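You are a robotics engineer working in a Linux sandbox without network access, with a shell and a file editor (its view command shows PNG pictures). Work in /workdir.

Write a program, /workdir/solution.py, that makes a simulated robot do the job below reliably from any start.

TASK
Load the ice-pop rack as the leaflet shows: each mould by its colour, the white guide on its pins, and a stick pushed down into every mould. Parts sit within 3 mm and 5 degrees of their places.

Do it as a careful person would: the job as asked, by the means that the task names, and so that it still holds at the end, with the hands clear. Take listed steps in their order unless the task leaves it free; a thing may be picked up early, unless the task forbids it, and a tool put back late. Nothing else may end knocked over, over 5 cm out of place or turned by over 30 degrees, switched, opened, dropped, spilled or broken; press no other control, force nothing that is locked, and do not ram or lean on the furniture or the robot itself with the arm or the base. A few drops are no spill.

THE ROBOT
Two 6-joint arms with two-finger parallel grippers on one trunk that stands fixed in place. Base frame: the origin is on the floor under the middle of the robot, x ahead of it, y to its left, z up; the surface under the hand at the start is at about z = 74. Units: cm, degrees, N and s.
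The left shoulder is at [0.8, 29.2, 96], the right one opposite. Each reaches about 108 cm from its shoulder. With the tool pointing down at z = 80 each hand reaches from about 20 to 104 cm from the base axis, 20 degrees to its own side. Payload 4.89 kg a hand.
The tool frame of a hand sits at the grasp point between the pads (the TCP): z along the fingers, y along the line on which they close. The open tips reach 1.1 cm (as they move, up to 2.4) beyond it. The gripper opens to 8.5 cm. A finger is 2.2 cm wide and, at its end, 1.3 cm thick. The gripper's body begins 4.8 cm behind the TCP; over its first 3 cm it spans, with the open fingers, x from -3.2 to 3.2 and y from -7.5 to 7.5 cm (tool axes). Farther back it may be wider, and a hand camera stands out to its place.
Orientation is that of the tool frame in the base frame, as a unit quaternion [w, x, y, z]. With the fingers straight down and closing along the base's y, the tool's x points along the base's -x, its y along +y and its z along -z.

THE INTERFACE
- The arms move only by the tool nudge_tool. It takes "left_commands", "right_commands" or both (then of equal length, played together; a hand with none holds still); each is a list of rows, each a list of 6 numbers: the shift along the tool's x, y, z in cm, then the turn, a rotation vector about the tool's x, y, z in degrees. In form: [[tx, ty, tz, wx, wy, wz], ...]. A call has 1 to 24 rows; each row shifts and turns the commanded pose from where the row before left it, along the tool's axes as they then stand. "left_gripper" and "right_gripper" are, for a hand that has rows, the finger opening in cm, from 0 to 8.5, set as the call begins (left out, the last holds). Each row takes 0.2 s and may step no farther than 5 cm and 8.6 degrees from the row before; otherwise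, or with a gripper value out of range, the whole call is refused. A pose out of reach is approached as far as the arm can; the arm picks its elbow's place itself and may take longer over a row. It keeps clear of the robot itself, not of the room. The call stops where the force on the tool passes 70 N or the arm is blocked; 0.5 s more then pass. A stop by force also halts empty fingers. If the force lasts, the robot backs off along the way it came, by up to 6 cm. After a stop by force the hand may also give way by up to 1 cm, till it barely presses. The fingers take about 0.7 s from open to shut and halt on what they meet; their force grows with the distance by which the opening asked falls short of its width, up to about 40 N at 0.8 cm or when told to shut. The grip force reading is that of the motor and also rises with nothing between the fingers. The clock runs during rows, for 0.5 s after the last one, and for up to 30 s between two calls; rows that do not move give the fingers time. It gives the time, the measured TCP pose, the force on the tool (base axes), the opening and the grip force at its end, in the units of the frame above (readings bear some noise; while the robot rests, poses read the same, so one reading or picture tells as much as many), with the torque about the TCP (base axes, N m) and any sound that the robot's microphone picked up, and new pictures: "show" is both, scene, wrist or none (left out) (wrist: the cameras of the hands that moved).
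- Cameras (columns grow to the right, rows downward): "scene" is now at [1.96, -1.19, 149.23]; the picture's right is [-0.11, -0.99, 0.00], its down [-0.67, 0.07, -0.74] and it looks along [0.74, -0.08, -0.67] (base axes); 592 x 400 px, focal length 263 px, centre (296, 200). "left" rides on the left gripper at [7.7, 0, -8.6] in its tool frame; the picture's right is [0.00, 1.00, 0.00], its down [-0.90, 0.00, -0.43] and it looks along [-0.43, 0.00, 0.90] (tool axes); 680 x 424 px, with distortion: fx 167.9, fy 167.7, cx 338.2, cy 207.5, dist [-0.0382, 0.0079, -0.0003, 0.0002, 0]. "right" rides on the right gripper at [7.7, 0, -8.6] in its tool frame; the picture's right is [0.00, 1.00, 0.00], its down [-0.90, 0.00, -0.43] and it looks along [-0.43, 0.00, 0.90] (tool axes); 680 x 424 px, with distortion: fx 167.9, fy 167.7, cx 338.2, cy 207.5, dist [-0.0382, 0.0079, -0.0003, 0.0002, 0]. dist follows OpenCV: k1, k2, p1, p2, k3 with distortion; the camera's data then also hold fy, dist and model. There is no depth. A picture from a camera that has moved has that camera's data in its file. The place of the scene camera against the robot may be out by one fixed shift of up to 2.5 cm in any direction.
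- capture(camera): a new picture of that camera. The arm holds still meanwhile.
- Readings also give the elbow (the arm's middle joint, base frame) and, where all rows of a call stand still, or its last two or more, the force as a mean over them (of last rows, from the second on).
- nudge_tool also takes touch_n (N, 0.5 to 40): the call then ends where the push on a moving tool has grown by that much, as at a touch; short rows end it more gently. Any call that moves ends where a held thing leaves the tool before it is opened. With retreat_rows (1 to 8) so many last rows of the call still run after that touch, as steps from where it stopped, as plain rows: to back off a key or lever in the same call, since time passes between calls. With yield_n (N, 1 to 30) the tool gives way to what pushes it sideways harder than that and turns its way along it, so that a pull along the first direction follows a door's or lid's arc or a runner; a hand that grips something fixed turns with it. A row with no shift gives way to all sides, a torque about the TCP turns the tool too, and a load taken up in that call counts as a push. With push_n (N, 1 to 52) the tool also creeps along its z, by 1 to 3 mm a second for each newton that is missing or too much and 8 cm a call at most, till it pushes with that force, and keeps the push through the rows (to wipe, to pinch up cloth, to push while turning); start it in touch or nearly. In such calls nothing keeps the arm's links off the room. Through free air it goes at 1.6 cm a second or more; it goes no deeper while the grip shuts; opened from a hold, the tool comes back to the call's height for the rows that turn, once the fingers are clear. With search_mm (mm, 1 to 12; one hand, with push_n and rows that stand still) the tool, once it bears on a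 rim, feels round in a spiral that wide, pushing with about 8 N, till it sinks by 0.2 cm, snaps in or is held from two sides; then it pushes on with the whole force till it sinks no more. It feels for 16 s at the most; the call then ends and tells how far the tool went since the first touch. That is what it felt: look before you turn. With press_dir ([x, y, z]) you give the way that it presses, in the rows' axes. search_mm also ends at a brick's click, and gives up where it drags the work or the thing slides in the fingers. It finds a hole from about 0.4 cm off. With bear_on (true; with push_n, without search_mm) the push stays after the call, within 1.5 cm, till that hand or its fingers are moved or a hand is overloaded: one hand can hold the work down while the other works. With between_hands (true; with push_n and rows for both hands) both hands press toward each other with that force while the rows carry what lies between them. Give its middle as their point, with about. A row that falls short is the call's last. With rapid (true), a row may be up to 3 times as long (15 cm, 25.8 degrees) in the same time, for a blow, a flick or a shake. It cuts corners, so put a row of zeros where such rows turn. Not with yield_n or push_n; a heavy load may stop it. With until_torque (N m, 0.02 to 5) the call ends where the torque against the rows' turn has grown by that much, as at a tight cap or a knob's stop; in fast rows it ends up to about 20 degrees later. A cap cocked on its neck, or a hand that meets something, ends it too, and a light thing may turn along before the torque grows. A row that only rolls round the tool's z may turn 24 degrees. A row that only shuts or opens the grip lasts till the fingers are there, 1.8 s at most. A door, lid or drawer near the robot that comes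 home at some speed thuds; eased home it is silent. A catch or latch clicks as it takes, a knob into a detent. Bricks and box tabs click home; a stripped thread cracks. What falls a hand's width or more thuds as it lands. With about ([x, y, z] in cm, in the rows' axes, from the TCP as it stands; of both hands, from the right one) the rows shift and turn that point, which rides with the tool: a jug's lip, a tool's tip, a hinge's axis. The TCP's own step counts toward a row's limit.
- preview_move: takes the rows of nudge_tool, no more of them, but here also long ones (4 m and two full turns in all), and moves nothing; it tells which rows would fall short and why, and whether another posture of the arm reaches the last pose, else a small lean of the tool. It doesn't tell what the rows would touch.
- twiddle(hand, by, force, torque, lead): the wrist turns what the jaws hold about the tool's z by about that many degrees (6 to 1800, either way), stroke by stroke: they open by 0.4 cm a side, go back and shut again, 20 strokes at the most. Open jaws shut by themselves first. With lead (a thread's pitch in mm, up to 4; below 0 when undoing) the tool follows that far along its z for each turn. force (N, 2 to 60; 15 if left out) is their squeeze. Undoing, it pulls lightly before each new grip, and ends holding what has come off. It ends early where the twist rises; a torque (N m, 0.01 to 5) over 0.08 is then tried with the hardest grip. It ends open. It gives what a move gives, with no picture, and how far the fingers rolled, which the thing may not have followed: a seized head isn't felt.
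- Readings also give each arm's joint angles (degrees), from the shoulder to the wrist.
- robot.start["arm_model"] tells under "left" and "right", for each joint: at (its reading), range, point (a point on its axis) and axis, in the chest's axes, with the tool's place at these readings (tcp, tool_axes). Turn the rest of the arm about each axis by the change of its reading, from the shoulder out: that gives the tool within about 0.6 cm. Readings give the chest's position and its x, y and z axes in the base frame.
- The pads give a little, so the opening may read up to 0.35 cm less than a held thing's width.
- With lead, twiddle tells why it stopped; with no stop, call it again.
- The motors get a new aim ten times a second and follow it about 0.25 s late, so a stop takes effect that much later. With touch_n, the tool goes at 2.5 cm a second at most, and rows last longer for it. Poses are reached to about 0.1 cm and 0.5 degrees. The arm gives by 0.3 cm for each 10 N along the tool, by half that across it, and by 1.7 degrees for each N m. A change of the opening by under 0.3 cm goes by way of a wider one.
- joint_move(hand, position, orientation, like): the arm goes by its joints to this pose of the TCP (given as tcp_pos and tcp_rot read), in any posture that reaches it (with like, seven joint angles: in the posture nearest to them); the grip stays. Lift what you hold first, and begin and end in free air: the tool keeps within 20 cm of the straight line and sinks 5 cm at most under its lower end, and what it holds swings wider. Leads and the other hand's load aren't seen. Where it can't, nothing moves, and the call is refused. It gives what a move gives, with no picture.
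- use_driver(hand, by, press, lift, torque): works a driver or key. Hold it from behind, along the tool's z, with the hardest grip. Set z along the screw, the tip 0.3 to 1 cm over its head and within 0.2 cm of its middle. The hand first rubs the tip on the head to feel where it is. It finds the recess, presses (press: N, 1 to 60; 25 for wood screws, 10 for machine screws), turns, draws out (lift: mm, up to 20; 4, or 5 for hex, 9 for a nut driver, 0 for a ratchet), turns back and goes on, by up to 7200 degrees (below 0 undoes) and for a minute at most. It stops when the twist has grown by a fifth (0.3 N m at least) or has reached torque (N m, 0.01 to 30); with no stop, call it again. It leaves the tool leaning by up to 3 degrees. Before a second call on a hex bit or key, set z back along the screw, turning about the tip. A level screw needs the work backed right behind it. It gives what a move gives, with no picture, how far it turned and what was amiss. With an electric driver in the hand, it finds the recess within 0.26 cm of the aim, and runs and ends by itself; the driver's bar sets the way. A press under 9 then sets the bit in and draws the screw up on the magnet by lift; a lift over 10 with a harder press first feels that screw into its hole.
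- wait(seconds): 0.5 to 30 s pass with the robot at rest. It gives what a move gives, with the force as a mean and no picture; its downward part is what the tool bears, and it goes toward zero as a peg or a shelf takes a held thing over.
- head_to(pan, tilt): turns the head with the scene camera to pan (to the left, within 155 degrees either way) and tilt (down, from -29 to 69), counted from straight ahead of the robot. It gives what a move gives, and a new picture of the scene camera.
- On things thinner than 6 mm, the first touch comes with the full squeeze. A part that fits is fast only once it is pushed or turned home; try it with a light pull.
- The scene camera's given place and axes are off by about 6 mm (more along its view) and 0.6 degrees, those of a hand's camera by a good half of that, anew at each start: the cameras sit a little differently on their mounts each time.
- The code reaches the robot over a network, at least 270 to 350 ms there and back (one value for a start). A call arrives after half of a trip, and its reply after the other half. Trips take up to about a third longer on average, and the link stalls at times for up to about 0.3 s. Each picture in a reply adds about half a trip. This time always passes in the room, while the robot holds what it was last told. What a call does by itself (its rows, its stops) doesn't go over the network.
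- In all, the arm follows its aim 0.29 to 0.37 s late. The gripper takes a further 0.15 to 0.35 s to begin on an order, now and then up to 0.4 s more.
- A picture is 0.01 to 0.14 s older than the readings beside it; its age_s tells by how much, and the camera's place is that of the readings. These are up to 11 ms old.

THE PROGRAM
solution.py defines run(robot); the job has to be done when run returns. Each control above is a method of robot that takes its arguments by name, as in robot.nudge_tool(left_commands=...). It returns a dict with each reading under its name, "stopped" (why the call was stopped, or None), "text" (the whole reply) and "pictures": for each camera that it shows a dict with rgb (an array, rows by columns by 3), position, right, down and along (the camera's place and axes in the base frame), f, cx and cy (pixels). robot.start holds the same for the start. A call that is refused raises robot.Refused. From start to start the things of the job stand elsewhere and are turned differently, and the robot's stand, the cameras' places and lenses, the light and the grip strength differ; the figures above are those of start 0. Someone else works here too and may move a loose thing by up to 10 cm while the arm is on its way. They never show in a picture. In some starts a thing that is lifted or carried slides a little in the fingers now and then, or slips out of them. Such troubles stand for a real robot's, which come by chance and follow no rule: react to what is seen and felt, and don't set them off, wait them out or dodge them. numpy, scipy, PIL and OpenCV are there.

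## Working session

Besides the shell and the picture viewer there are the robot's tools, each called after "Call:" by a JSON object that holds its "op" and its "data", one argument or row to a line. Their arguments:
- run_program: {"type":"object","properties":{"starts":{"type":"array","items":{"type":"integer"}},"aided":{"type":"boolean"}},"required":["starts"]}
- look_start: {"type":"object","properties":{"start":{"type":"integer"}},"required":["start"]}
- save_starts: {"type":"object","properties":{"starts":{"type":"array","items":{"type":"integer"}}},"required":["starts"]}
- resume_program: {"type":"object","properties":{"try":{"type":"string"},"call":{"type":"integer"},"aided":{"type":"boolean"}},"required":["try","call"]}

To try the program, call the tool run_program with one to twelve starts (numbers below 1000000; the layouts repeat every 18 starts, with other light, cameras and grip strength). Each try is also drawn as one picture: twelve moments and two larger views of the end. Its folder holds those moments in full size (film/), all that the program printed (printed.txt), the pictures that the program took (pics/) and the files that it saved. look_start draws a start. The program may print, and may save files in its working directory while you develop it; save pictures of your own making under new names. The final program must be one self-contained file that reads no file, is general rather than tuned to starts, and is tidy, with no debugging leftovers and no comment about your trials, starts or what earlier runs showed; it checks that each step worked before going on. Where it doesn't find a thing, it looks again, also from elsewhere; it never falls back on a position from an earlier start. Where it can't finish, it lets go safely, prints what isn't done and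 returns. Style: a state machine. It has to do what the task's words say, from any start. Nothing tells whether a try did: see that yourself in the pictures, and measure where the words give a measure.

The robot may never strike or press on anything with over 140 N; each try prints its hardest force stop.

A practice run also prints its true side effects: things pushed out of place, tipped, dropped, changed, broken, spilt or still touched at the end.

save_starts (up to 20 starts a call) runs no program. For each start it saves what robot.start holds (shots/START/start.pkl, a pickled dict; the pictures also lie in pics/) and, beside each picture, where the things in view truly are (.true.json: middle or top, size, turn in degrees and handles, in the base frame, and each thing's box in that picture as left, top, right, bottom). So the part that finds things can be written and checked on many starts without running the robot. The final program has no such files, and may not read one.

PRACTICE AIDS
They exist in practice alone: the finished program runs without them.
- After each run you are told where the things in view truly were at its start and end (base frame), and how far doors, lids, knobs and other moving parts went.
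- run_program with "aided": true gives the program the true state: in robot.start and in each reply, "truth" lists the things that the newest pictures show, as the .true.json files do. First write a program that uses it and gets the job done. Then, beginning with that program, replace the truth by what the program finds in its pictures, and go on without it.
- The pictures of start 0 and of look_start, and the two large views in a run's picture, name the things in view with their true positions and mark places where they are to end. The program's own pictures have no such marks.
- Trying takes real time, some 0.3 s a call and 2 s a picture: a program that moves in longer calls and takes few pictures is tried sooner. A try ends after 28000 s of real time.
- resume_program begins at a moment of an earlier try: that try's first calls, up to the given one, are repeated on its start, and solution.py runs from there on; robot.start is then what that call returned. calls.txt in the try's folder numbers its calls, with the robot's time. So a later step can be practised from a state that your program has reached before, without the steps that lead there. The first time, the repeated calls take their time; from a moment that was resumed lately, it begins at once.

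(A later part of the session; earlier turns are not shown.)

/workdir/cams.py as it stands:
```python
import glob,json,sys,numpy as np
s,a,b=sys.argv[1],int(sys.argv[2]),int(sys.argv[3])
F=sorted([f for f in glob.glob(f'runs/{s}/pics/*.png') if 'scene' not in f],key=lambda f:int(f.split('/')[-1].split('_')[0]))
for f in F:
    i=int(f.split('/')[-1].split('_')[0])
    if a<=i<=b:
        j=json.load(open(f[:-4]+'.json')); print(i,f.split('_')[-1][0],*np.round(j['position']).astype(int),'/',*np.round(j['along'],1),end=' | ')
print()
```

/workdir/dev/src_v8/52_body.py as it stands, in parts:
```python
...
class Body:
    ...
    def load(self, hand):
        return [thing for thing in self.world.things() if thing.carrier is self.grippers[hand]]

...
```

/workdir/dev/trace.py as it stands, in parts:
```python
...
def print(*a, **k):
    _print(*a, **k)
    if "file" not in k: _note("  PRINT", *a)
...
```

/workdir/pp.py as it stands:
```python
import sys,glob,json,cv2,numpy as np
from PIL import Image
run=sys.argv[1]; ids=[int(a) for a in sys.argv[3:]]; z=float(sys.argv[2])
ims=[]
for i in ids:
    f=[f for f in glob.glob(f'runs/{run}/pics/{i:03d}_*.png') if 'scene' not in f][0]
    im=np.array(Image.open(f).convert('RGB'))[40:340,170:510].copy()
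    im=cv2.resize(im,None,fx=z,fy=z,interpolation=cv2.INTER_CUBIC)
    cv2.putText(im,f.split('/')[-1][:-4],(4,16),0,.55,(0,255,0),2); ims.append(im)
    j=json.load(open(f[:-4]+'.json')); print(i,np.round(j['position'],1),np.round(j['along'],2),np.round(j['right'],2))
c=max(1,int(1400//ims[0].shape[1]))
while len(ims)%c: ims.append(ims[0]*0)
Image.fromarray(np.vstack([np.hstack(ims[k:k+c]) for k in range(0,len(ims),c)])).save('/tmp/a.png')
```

View /tmp/a154.png

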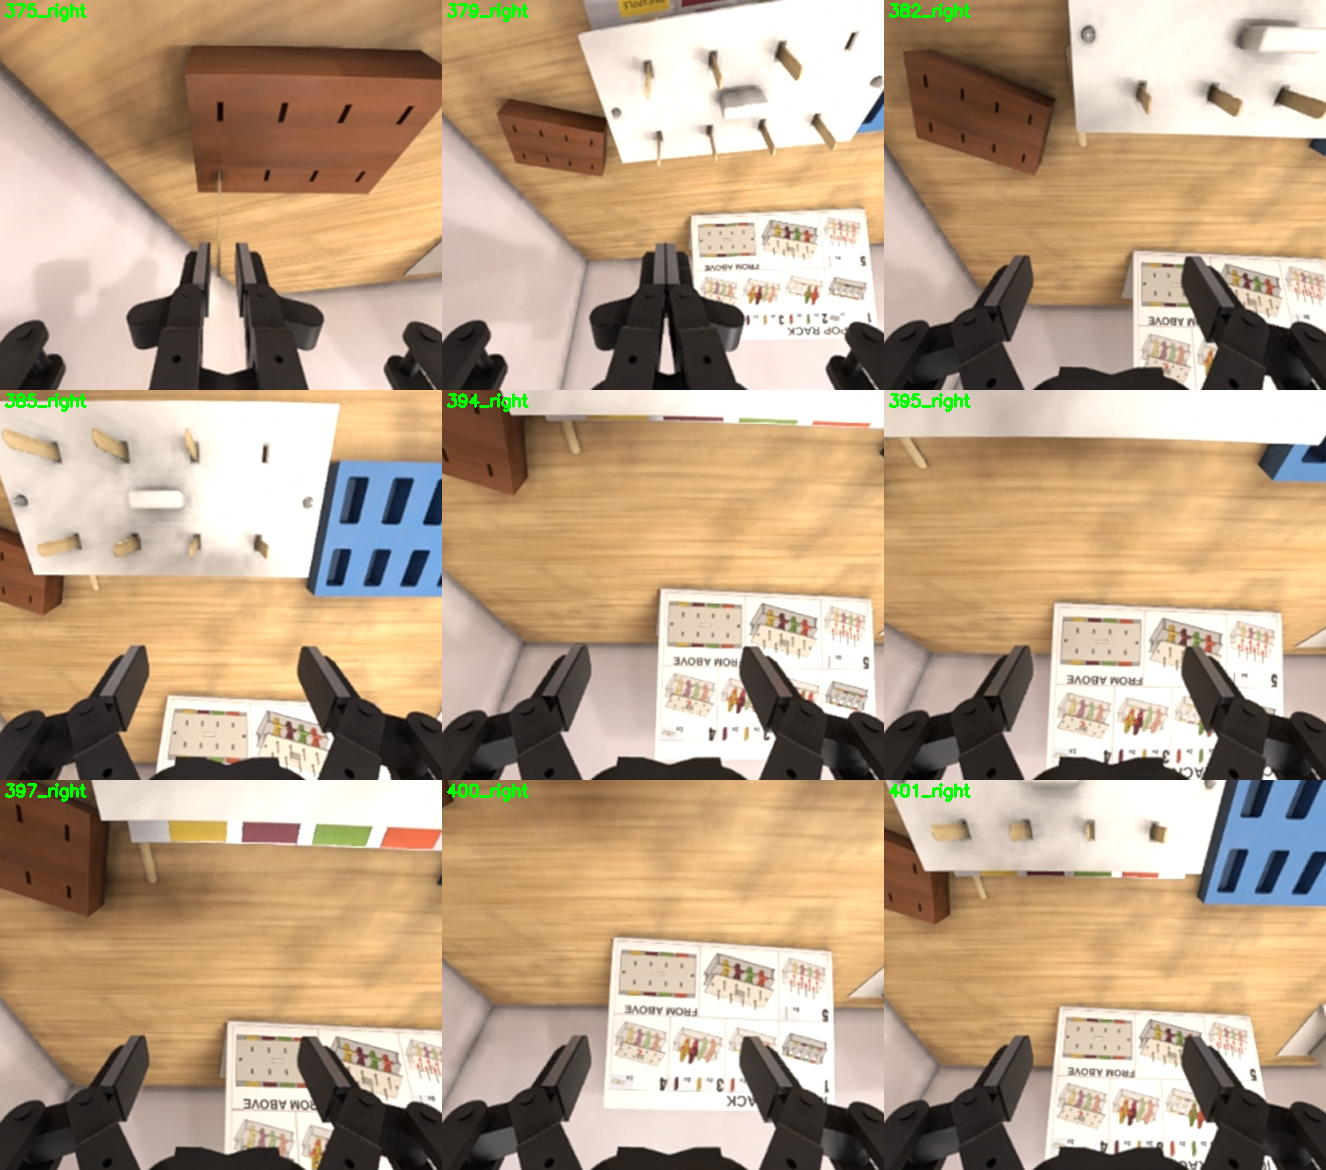

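```bash
cd /workdir; python3 -c "
import json
for s in (157,158):
  print(s)
  for t in json.load(open(f'shots/{s}/pics/000_scene.true.json'))['things']:
    if 'stick' not in t['name']: print('  ',{k:v for k,v in t.items() if k not in ('size','box')})
" | cut -c1-200 | head -70; python3 cams.py 030_start158 1 170
```

```text
157
   {'name': 'ice-pop rack', 'centre': [66.3, -21.1, 79.9], 'yaw': -96.0, 'tilt': 0, 'foot_top_z': [74.0, 85.8]}
   {'name': 'mamey mould', 'centre': [76.1, 2.6, 79.2], 'yaw': -91.0, 'tilt': 0, 'foot_top_z': [74.5, 84.0]}
   {'name': 'mamey mould', 'centre': [68.2, 8.0, 79.2], 'yaw': -91.0, 'tilt': 0, 'foot_top_z': [74.5, 84.0]}
   {'name': 'lime mould', 'centre': [76.0, -2.6, 79.2], 'yaw': -91.0, 'tilt': 0, 'foot_top_z': [74.5, 84.0]}
   {'name': 'lime mould', 'centre': [63.5, 24.8, 78.7], 'yaw': -117.0, 'tilt': 0, 'foot_top_z': [74.0, 83.5]}
   {'name': 'hibiscus mould', 'centre': [76.2, 7.8, 79.2], 'yaw': -91.0, 'tilt': 0, 'foot_top_z': [74.5, 84.0]}
   {'name': 'hibiscus mould', 'centre': [57.8, -2.6, 78.7], 'yaw': -80.0, 'tilt': 0, 'foot_top_z': [74.0, 83.5]}
   {'name': 'pineapple mould', 'centre': [84.1, 19.7, 78.7], 'yaw': 94.0, 'tilt': 0, 'foot_top_z': [74.0, 83.5]}
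   {'name': 'pineapple mould', 'centre': [68.1, 2.8, 79.2], 'yaw': -91.0, 'tilt': 0, 'foot_top_z': [74.5, 84.0]}
158
   {'name': 'ice-pop rack', 'centre': [86.4, -17.5, 79.9], 'yaw': -94.0, 'tilt': 0, 'foot_top_z': [74.0, 85.8]}
   {'name': 'mamey mould', 'centre': [95.4, 6.6, 79.2], 'yaw': -94.0, 'tilt': 0, 'foot_top_z': [74.5, 84.0]}
   {'name': 'mamey mould', 'centre': [87.8, 12.4, 79.2], 'yaw': -94.0, 'tilt': 0, 'foot_top_z': [74.5, 84.0]}
   {'name': 'lime mould', 'centre': [95.0, 1.5, 79.2], 'yaw': -94.0, 'tilt': 0, 'foot_top_z': [74.5, 84.0]}
   {'name': 'lime mould', 'centre': [78.2, 17.8, 78.7], 'yaw': -102.0, 'tilt': 0, 'foot_top_z': [74.0, 83.5]}
   {'name': 'hibiscus mould', 'centre': [95.7, 11.8, 79.2], 'yaw': -94.0, 'tilt': 0, 'foot_top_z': [74.5, 84.0]}
   {'name': 'hibiscus mould', 'centre': [87.0, 2.1, 79.2], 'yaw': -94.0, 'tilt': 0, 'foot_top_z': [74.5, 84.0]}
   {'name': 'pineapple mould', 'centre': [86.4, 27.1, 78.7], 'yaw': -116.0, 'tilt': 0, 'foot_top_z': [74.0, 83.5]}
   {'name': 'pineapple mould', 'centre': [78.0, 11.7, 78.7], 'yaw': -134.0, 'tilt': 0, 'foot_top_z': [74.0, 83.5]}
2 l 56 20 113 / 0.4 0.0 -0.9 | 3 l 78 20 112 / 0.4 0.0 -0.9 | 6 r 57 -20 112 / 0.4 -0.0 -0.9 | 8 r 78 -20 113 / 0.4 -0.0 -0.9 | 9 r 84 -19 103 / 0.2 0.4 -0.9 | 11 r 77 -17 101 / 0.7 0.0 -0.8 | 12 r 84 -15 103 / 0.1 -0.4 -0.9 | 14 r 89 -24 97 / 0.8 -0.0 -0.6 | 15 r 86 -47 102 / 0.4 0.2 -0.9 | 18 l 88 10 105 / 0.2 0.4 -0.9 | 20 l 81 12 104 / 0.6 0.0 -0.8 | 21 l 85 18 103 / 0.2 -0.6 -0.8 | 23 l 79 13 104 / 0.6 -0.1 -0.8 | 25 l 79 13 97 / 0.6 -0.0 -0.8 | 29 l 79 13 91 / 0.6 -0.0 -0.8 | 35 l 73 -9 104 / 0.6 -0.0 -0.8 | 37 l 73 -8 98 / 0.6 -0.1 -0.8 | 55 l 73 -8 103 / 0.6 -0.1 -0.8 | 56 l 73 -8 104 / 0.6 -0.0 -0.8 | 58 l 73 -8 98 / 0.6 -0.0 -0.8 | 74 l 73 -8 103 / 0.6 -0.1 -0.8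 | 75 l 73 -8 104 / 0.6 -0.0 -0.8 | 78 l 73 -8 98 / 0.6 -0.0 -0.8 | 85 l 73 -8 103 / 0.6 -0.0 -0.8 | 86 l 73 -8 104 / 0.6 -0.0 -0.8 | 89 l 73 -8 98 / 0.6 -0.0 -0.8 | 95 l 73 -8 103 / 0.6 -0.0 -0.8 | 96 l 73 -8 104 / 0.6 -0.0 -0.8 | 98 l 73 -8 98 / 0.6 -0.0 -0.8 | 106 l 73 -8 104 / 0.6 -0.0 -0.8 | 108 l 73 -8 98 / 0.6 -0.0 -0.8 | 115 l 69 0 104 / 0.6 -0.0 -0.8 | 117 l 69 0 92 / 0.6 -0.0 -0.8 | 124 l 69 0 104 / 0.6 -0.0 -0.8 | 127 r 70 0 105 / 0.5 -0.0 -0.9 | 128 r 69 0 97 / 0.5 -0.0 -0.9 | 131 r 69 0 92 / 0.5 -0.0 -0.9 | 136 r 80 -9 105 / 0.5 -0.0 -0.9 | 138 r 80 -9 99 / 0.5 -0.0 -0.9 | 145 r 80 -9 105 / 0.5 -0.0 -0.9 | 147 r 80 -9 99 / 0.5 -0.0 -0.9 | 153 r 80 -9 105 / 0.5 -0.0 -0.9 | 155 r 80 -9 99 / 0.5 -0.0 -0.9 | 162 r 80 -9 105 / 0.5 -0.0 -0.9 | 164 r 80 -9 99 / 0.5 -0.0 -0.9 | 170 r 80 -9 105 / 0.5 -0.0 -0.9 | 
```

```bash
cd /workdir; python3 pp.py 030_start158 1.3 29 35 37 55 58 74 78 85 89 >/dev/null; cp /tmp/a.png /tmp/a158.png; python3 cams.py 030_start158 170 330; cat src/36_world.py
```

```text
170 r 80 -9 105 / 0.5 -0.0 -0.9 | 173 r 80 -9 99 / 0.5 -0.0 -0.9 | 179 r 80 -9 105 / 0.5 -0.0 -0.9 | 181 r 80 -9 99 / 0.5 -0.0 -0.9 | 189 r 70 0 105 / 0.5 0.0 -0.9 | 191 r 69 0 93 / 0.5 0.0 -0.9 | 198 r 69 0 105 / 0.5 0.0 -0.9 | 200 r 87 0 105 / -0.5 0.0 -0.9 | 201 r 86 0 98 / -0.5 -0.0 -0.9 | 205 r 86 0 91 / -0.5 -0.0 -0.9 | 210 r 80 -9 105 / 0.5 -0.0 -0.9 | 212 r 81 -9 99 / 0.5 -0.0 -0.9 | 219 r 81 -9 105 / 0.5 -0.0 -0.9 | 221 r 81 -9 98 / 0.5 -0.0 -0.9 | 226 r 81 -9 105 / 0.5 -0.0 -0.9 | 229 r 81 -9 99 / 0.5 -0.0 -0.9 | 235 r 81 -9 105 / 0.5 -0.0 -0.9 | 237 r 81 -9 99 / 0.5 -0.0 -0.9 | 244 r 81 -9 105 / 0.5 -0.0 -0.9 | 246 r 81 -9 99 / 0.5 -0.0 -0.9 | 252 r 81 -9 105 / 0.5 -0.0 -0.9 | 254 r 81 -9 99 / 0.5 -0.0 -0.9 | 261 r 70 0 105 / 0.5 0.0 -0.9 | 263 r 70 0 93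 / 0.5 0.0 -0.9 | 269 r 70 0 105 / 0.5 0.0 -0.9 | 271 r 68 0 102 / 0.7 0.0 -0.7 | 272 r 68 0 95 / 0.7 0.0 -0.7 | 275 r 68 0 89 / 0.7 0.0 -0.7 | 279 r 78 -8 102 / 0.7 -0.1 -0.7 | 281 r 79 -9 96 / 0.7 -0.1 -0.7 | 285 l 72 -5 100 / 0.8 0.0 -0.6 | 286 l 73 -21 95 / 0.9 0.0 -0.3 | 287 l 61 -30 95 / 0.9 -0.0 -0.3 | 288 l 67 -14 104 / 0.7 0.0 -0.8 | 289 l 59 22 113 / 0.4 -0.0 -0.9 | 290 l 81 23 112 / 0.4 -0.0 -0.9 | 291 l 68 9 109 / 0.4 0.0 -0.9 | 292 l 83 9 105 / 0.7 0.0 -0.7 | 293 l 68 37 109 / 0.4 0.0 -0.9 | 295 l 83 36 105 / 0.7 0.0 -0.7 | 297 r 80 -9 102 / 0.7 -0.0 -0.7 | 299 r 80 -9 96 / 0.7 -0.0 -0.7 | 311 r 80 -9 103 / 0.7 -0.0 -0.7 | 313 l 85 8 102 / 0.7 -0.1 -0.7 | 314 l 85 8 96 / 0.7 -0.1 -0.7 | 317 l 85 8 90 / 0.7 -0.1 -0.7 | 322 l 73 -8 102 / 0.7 -0.0 -0.7 | 324 l 73 -8 96 / 0.7 -0.0 -0.7 | 

# ----------------------------------------------------------------------------- the world

WORK_MIDDLE, WORK_RADIUS = (82.0, -10.0), (34.0, 56.0)
SURE = 0.6                # the share of a thing's edges that has to be found
PLAIN = {"mould": 0.9, "stick": 0.48}      # how plainly a thing has to show where it lies
PLAIN_AFAR = 0.72         # the least of that far from where it was lost, since wood grain can look like a stick
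LEAST_SOUGHT = 16         # a view with fewer edge points of a thing tells nothing of it


def mean_hue(views, points, boxes):
    """The hue at some points; washed-out pictures count for little."""
    total = np.zeros(3)
    for view in views:
        colours = view.colours(view.project(points))
        chroma = colours - colours.min(1, keepdims=True)
        weight = view.sees(points, boxes) * view.sharpness(points) * np.where(colours.max(1) < 250, 1, 0.05)
        total += (weight * hsv(colours)[1] ** 2) @ chroma
    return float(hsv(255 * unit(total)[None])[0][0])


class World:
    """Where the things are, kept up to date from pictures."""

    def __init__(self):
        self.rack, self.guide, self.holder, self.tray = (Thing(k) for k in ("rack", "guide", "holder", "tray"))
        self.moulds = []
        self.sticks = [Thing("stick", upright(x, y, HOLDER_FLOOR, 90), self.holder) for x, y in HOLDER_PLACES]
        self.table = None
        self.missing = {}
        self.columns, self.hues = {}, {}

    def things(self, without=()):
        return [thing for thing in [self.rack, self.guide, self.holder, self.tray] + self.moulds + self.sticks
                if thing.root.local is not None and thing not in without]

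    def boxes(self, without=(), extra=()):
        return Boxes([box for thing in self.things(without) for box in thing.boxes()] + list(extra))

    def fit_of(self, thing, pose, slack, rise=0.0, models=EDGES):
        """A fit of a thing that stands on the table or in the tray."""
        edges = models["guide"].at(self.guide.local) if thing is self.guide.carrier else models[thing.kind]
        riders = [other for other in [self.guide] + self.moulds + self.sticks if other.carrier is thing]
        extra = [box for rider in riders for box in rider.boxes(pose @ rider.local)]
        return Fit(edges, pose, (slack, slack, rise, 0, 0, 10 * slack), self.boxes([thing] + riders, extra))

    def confirm(self, thing, pose, views):
        """The pose refined and the share of its edges that the views show, each view by itself."""
        fits = [self.fit_of(thing, pose, 2.0, rise=0.4) for _ in views]
        for fit, view in zip(fits, views):
            adjust([fit], [view], 2.0 if thing.kind in BLOCKS else 0.8)
        fits = [fit for fit in fits if fit.sought >= LEAST_SOUGHT]
        if not fits:
            return pose, 0.0
        best = max(fits, key=lambda fit: fit.support ** 2 * fit.sought)
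        found = best.pose.raised(pose.p[2] - best.pose.p[2])
        return found, np.average([fit.support for fit in fits], weights=[fit.sought ** 2 for fit in fits])

    def find(self, thing, views, middle=WORK_MIDDLE, radius=WORK_RADIUS):
        """Look for a thing that stands upright, round a point; True where it was found."""
        if thing.kind == "stick":
            return self.find_in_slot(thing, views)
        rivals = [other for other in self.things([thing]) if (other.kind in PLAIN) == (thing.kind in PLAIN)]
        taken = Boxes([box for other in rivals for box in other.boxes()])
        kind, foot = ("guide", GUIDE_SEAT) if thing is self.guide.carrier else (thing.kind, 0.0)
        poses = candidates(kind, views, middle, radius, TABLE_Z + foot, 3 + len(rivals))
        poses = [pose.raised(-foot) for pose in poses]
        return self._accept_upright(thing, [pose for pose in poses if taken.distance(pose([UP]))[0] > 0.8], views)

    def _accept_upright(self, thing, poses, views):
        for pose, support in sorted((self.confirm(thing, self._grounded(thing, pose), views) for pose in poses),
                                    key=lambda found: -found[1]):
            if support > SURE and self._has_flavour(thing, pose, views):
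                last = self.missing.get(thing, pose)
                thing.put(min(both_ways(pose), key=lambda way: abs(wrap(way.yaw - last.yaw))))
                return True
        return False

    def _grounded(self, thing, pose):
        """The pose stood upright under its top, on the table or, a mould, in the rack or the tray there."""
        floors = [(self.rack, MOULD_SEAT), (self.tray, TRAY_FLOOR)] if thing.kind == "mould" else []
        top = pose(SIZE[thing.kind][2] * UP)
        floor = max((height for other, height in floors if other.pose
                     and (np.abs(other.pose.inverse()(top)[:2]) < np.array(SIZE[other.kind][:2]) / 2).all()), default=0)
        return upright(*top[:2], TABLE_Z + floor, pose.yaw)

    def clues(self, thing, views, without=()):
        others = self.things([thing, *without])
        alike = [t for t in others if t.name == thing.name or (thing.flavour == "mamey" and t is self.holder)]
        plain = [t for t in others if t in (self.guide, self.holder, self.tray)]
        boxes = [Boxes([Box(box.pose, box.half + grow) for t in things for box in t.boxes()])
                 for things, grow in ((others, 0), (alike, 0.3), (plain, 0))]
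        return [Clue(view, thing.kind, self.hues.get(thing.flavour), *boxes) for view in views]

    def guess(self, thing, views, middle, radius):
        """The likeliest pose, round a point, of a thing that may have fallen."""
        return locate(thing.kind, self.clues(thing, views), self.table, middle, radius)

    def accept(self, thing, pose, views):
        """Take a guessed pose where the views bear it out; True if so."""
        if thing is self.guide:
            fit = Fit(EDGES["guide"], pose, (1, 1, 1, 5, 5, 5), self.boxes([thing]))
            adjust([fit], views, 1.0)
            thing.put(fit.pose if fit.support > 0.45 else None)
        elif pose.lean < 6 and pose.p[2] < TABLE_Z + 1.5 and thing.kind == "mould":
            self._accept_upright(thing, [pose], views)
        elif not (pose.lean < 12 and thing.kind == "stick" and self.find_in_slot(thing, views, least=0.1)):
            shows, sights = plainness(thing.kind, self.clues(thing, views), pose)
            afar = math.dist(pose(SIZE[thing.kind][2] / 2 * UP)[:2], self.missing.get(thing, pose).p[:2]) > 20
            if shows > max(PLAIN[thing.kind], afar * PLAIN_AFAR) and sights > 2.8 and self._can_rest(thing, pose):
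                thing.put(self._rested(thing, pose))
        return thing.pose is not None

    def _can_rest(self, thing, pose):
        """Whether a pose lies over this job's part of the table, and neither under it nor in the air."""
        middle, balls = pose([SIZE[thing.kind][2] / 2 * UP]), thing.boxes(pose)[0].balls()
        gaps = np.minimum(self.boxes([thing]).distance(balls[:, :3]), balls[:, 2] - TABLE_Z) - balls[:, 3]
        borne = balls[gaps < 0.9, :3] @ pose.R[:, 2]
        return self.table.is_ours(middle)[0] and middle[0, 2] > TABLE_Z - 0.6 and len(borne) > 0 and np.ptp(borne) > 2.5

    def _rested(self, thing, pose):
        """The pose raised out of the table, and out of a known thing where a little rise does that."""
        corners, boxes = pose(CORNERS[thing.kind]), self.boxes([thing])
        rises = max(0, TABLE_Z - corners[:, 2].min()) + np.arange(0, 0.65, 0.05)
        return pose.raised(next((by for by in rises if boxes.distance(corners + by * UP).min() > -0.05), rises[0]))

    def find_in_slot(self, stick, views, least=0.4):
        """Look for a stick in the free slots. One in the rack counts as loose, since it hasn't been pushed down."""
        carriers = [carrier for carrier in (self.holder, self.guide.carrier) if carrier and carrier.pose]
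        clues = self.clues(stick, views)
        seats = [seat for carrier in carriers for seat in self.seats(stick, carrier)]
        found = [(*plainness("stick", clues, seat.pose), seat) for seat in seats]
        shows, _, seat = max((each for each in found if each[1] > 1), key=lambda each: each[0], default=(0, 0, None))
        if shows > least:
            stick.put(seat.pose, self.holder if seat.carrier is self.holder else None)
        return shows > least

    def sticks_not_seen(self, views):
        """The sticks that the views don't show where they should be."""
        clues = self.clues(self.sticks[0], views, self.sticks)
        return [stick for stick in self.sticks if plainness("stick", clues, stick.pose)[0] < 0.3]

    def _has_flavour(self, thing, pose, views):
        if not thing.flavour:
            return True
        hue = self._hue_of(thing, pose, views)
        return min(self.hues, key=lambda flavour: abs(self.hues[flavour] - hue)) == thing.flavour

    def _hue_of(self, mould, pose, views):
        return mean_hue(views, pose(oval((3.6, 1.5), TOP["mould"], ANY, 16).points), self.boxes([mould]))

    def find_missing(self, views):
        """Look all over for what hasn't been found yet; True where nothing is missing."""
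        for thing in (self.rack, self.guide, self.holder):
            if thing.pose is None:
                self.find(thing, views)
        if len(self.moulds) < len(PLACES):
            for pose in candidates("mould", views, WORK_MIDDLE, WORK_RADIUS, TABLE_Z + TRAY_FLOOR / 2, 14):
                if len(self.moulds) < len(PLACES) and all(np.linalg.norm(pose.p - m.pose.p) > 2 for m in self.moulds):
                    pose, support = self.confirm(Thing("mould"), pose, views)
                    self.moulds += [Thing("mould", pose)] if support > SURE else []
        if self.tray.pose is None:
            self.find(self.tray, views)
        return len(self.moulds) == len(PLACES) and all(t.pose is not None for t in (self.rack, self.guide, self.holder))

    def calibrate(self, views, cameras):
        """Fit the cameras' mounts and all things together; forget what that doesn't bear out."""
        things = [thing for thing in self.things() if thing.carrier is None]
        for reach in (1.0, 0.7):
            fits = [self.fit_of(t, t.pose, 1.0, rise=0.3 * (t.kind == "mould")) for t in things]
            adjust(fits, views, reach, cameras)
            for thing, fit in zip(things, fits):
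                thing.put(fit.pose)
        for thing, fit in zip(things, fits):
            thing.put(fit.pose if fit.support > 0.45 else None)
        self.moulds = [mould for mould in self.moulds if mould.pose is not None]

    def read_colours(self, views):
        """Tell the moulds' and the labels' flavours by the order of their hues."""
        hues = {mould: self._hue_of(mould, mould.pose, views) for mould in self.moulds}
        for rank, mould in enumerate(sorted(hues, key=hues.get)):
            mould.flavour = FLAVOURS_BY_HUE[rank // len(ROWS)]
        self.hues = {f: np.mean([hues[m] for m in hues if m.flavour == f]) for f in FLAVOURS_BY_HUE}
        labels = {x: self.rack.pose(oblong((3.6, 1.1), TOP["rack"], ANY, (6, 2), [(x, -LABEL_Y), (x, LABEL_Y)]).points)
                  for x in COLUMNS}
        boxes = self.boxes([self.rack])
        self.columns = dict(zip(FLAVOURS_BY_HUE, sorted(COLUMNS, key=lambda x: mean_hue(views, labels[x], boxes))))

    def forget(self, thing):
        self.missing[thing] = thing.pose or self.missing[thing]
        thing.put(None)

    def track(self, thing, view, least=0.5, refit=True):
        """Refit a thing, or what carries it; None where the view can't tell, else whether it is there."""
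        thing = thing.root
        if thing.kind in PLAIN and thing.pose.lean > 1:
            shows, sights = plainness(thing.kind, self.clues(thing, [view]), thing.pose)
            return shows > 0 if sights > 0.4 else None
        if thing.kind not in EDGES:
            return None
        fit = self.fit_of(thing, thing.pose, 0.5, models=CLOSE_EDGES)
        adjust([fit], [view], 0.6)
        if fit.sought < max(LEAST_SOUGHT, len(fit.edges.points) / 4):
            return None
        if fit.support > least and refit:
            thing.put(fit.pose)
        return bool(fit.support > least)

    def track_held(self, thing, view, grasp):
        """Refit a mould or the guide between the pads, where it may slide and swing."""
        across = np.abs(grasp.tool.R[:, 1]) > 0.7
        spread, pivot = np.r_[np.where(across, 0.1, 0.5), np.where(across, 4.0, 0.7)], grasp.grip * UP

        def best(pose, shifts, turns):
            fits = [Fit(HELD_EDGES[thing.kind], pose.varied(np.r_[shift, angles], pivot), spread, pivot=pivot)
                    for shift in shifts for angles in turns]
            for each in fits:
                adjust([each], [view], 0.3, rounds=3)
            return max(fits, key=lambda each: each.support * each.sought ** 0.3)

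        still = [np.zeros(3)]
        slides = [a * np.cross(across, UP) - b * UP
                  for a in np.linspace(-0.8, 0.8, 5) for b in np.linspace(-0.8, 2.4, 9)]
        swings = [a * across for a in range(-21, 22, 3)] + [a * UP for a in range(-8, 9, 2)]
        fit = other = best(thing.pose, still, still)
        for shifts, turns in ((slides, still), (still, swings), (slides, still)):
            if other.support < 0.88:
                other = best(thing.pose if other.support < 0.4 else other.pose, shifts, turns)
                explains_as_much = fit.support < 0.6 or other.support * other.sought > 0.9 * fit.support * fit.sought
                fit = other if other.support > fit.support + 0.06 and explains_as_much else fit
        if fit.support > 0.55:
            thing.put(fit.pose, thing.carrier)
        return fit.support > 0.55

    def track_tip(self, stick, view, grasp):
        """Refit a stick between the pads by its tip: a shift across the pads, a swing along them."""
        pose, across = stick.pose, np.abs(grasp.tool.R[:, 1]).round()
        offset = tip_offset(view, pose, across)
        if offset is not None:
            offset, sight_line = pose.R.T @ offset, pose.inverse()(view.eye.p)
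            shift = offset - sight_line * offset[2] / sight_line[2]
            swing = np.degrees(np.cross(shift * (1 - across), UP)) / grasp.grip
            stick.put(pose.varied(np.r_[shift * across, swing], grasp.grip * UP), stick.carrier)
        return offset is not None

    def stands(self, thing, view):
        """Whether a thing that was just put down is upright in its place; None where the view can't tell."""
        if thing.kind == "stick":
            return None
        fit = Fit(CLOSE_EDGES[thing.kind], thing.pose, (0.5, 0.5, 0.5, 2, 2, 3), self.boxes([thing]))
        adjust([fit], [view], 0.6)
        if fit.sought < LEAST_SOUGHT:
            return None
        return bool(fit.support > 0.5 and (np.abs(fit.change[:3]) < (0.7, 0.7, 1.2)).all())

    # ---- the job

    def seats(self, thing, carrier):
        """The free places for a thing in the rack or the holder, the farthest first."""
        if thing is self.guide:
            return [Thing("place", upright(0, 0, GUIDE_SEAT, 0), carrier)]
        height, kin = (MOULD_SEAT, self.moulds) if thing.kind == "mould" else (STICK_SEAT, self.sticks)
        places, height = (HOLDER_PLACES, HOLDER_FLOOR) if carrier is self.holder else (PLACES, height)
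        taken = [other.local.p for other in kin if other.carrier is carrier]
        seats = [Thing("place", upright(x, y, height, 90), carrier) for x, y in places
                 if all(np.linalg.norm(p[:2] - (x, y)) > 2 for p in taken)
                 and (thing.kind == "stick" or x == self.columns[thing.flavour])]
        loose = Boxes([box for other in self.things([thing]) if other.kind in PLAIN and other.carrier is None
                       for box in other.boxes()])
        room = np.add(SIZE[thing.kind], 4 * UP)
        seats = [seat for seat in seats
                 if loose.distance(block(seat.pose, room).balls()[:, :3]).min() > room[1] / 2 + 0.2]
        return sorted(seats, key=lambda seat: (-seat.local.p[1] * carrier.pose.R[0, 1], seat.pose.p[1]))

    def steps_left(self):
        """The leaflet's steps, each with the things that aren't in the rack yet."""
        steps = [[m for m in self.moulds if m.flavour in step] for step in LEAFLET_STEPS] + [[self.guide], self.sticks]
        steps = [[thing for thing in step if thing.carrier is not self.rack] for step in steps]
        return [step for step in steps if step]

    def parts_left(self):
        """How many parts of each name aren't in the rack, whether they have been found or not."""
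        wanted = [f"{flavour} mould" for flavour in FLAVOURS_BY_HUE] * len(ROWS) + ["guide"] + ["stick"] * len(PLACES)
        placed = [thing.name for thing in self.moulds + [self.guide] + self.sticks if thing.carrier is self.rack]
        return collections.Counter(wanted) - collections.Counter(placed)
```

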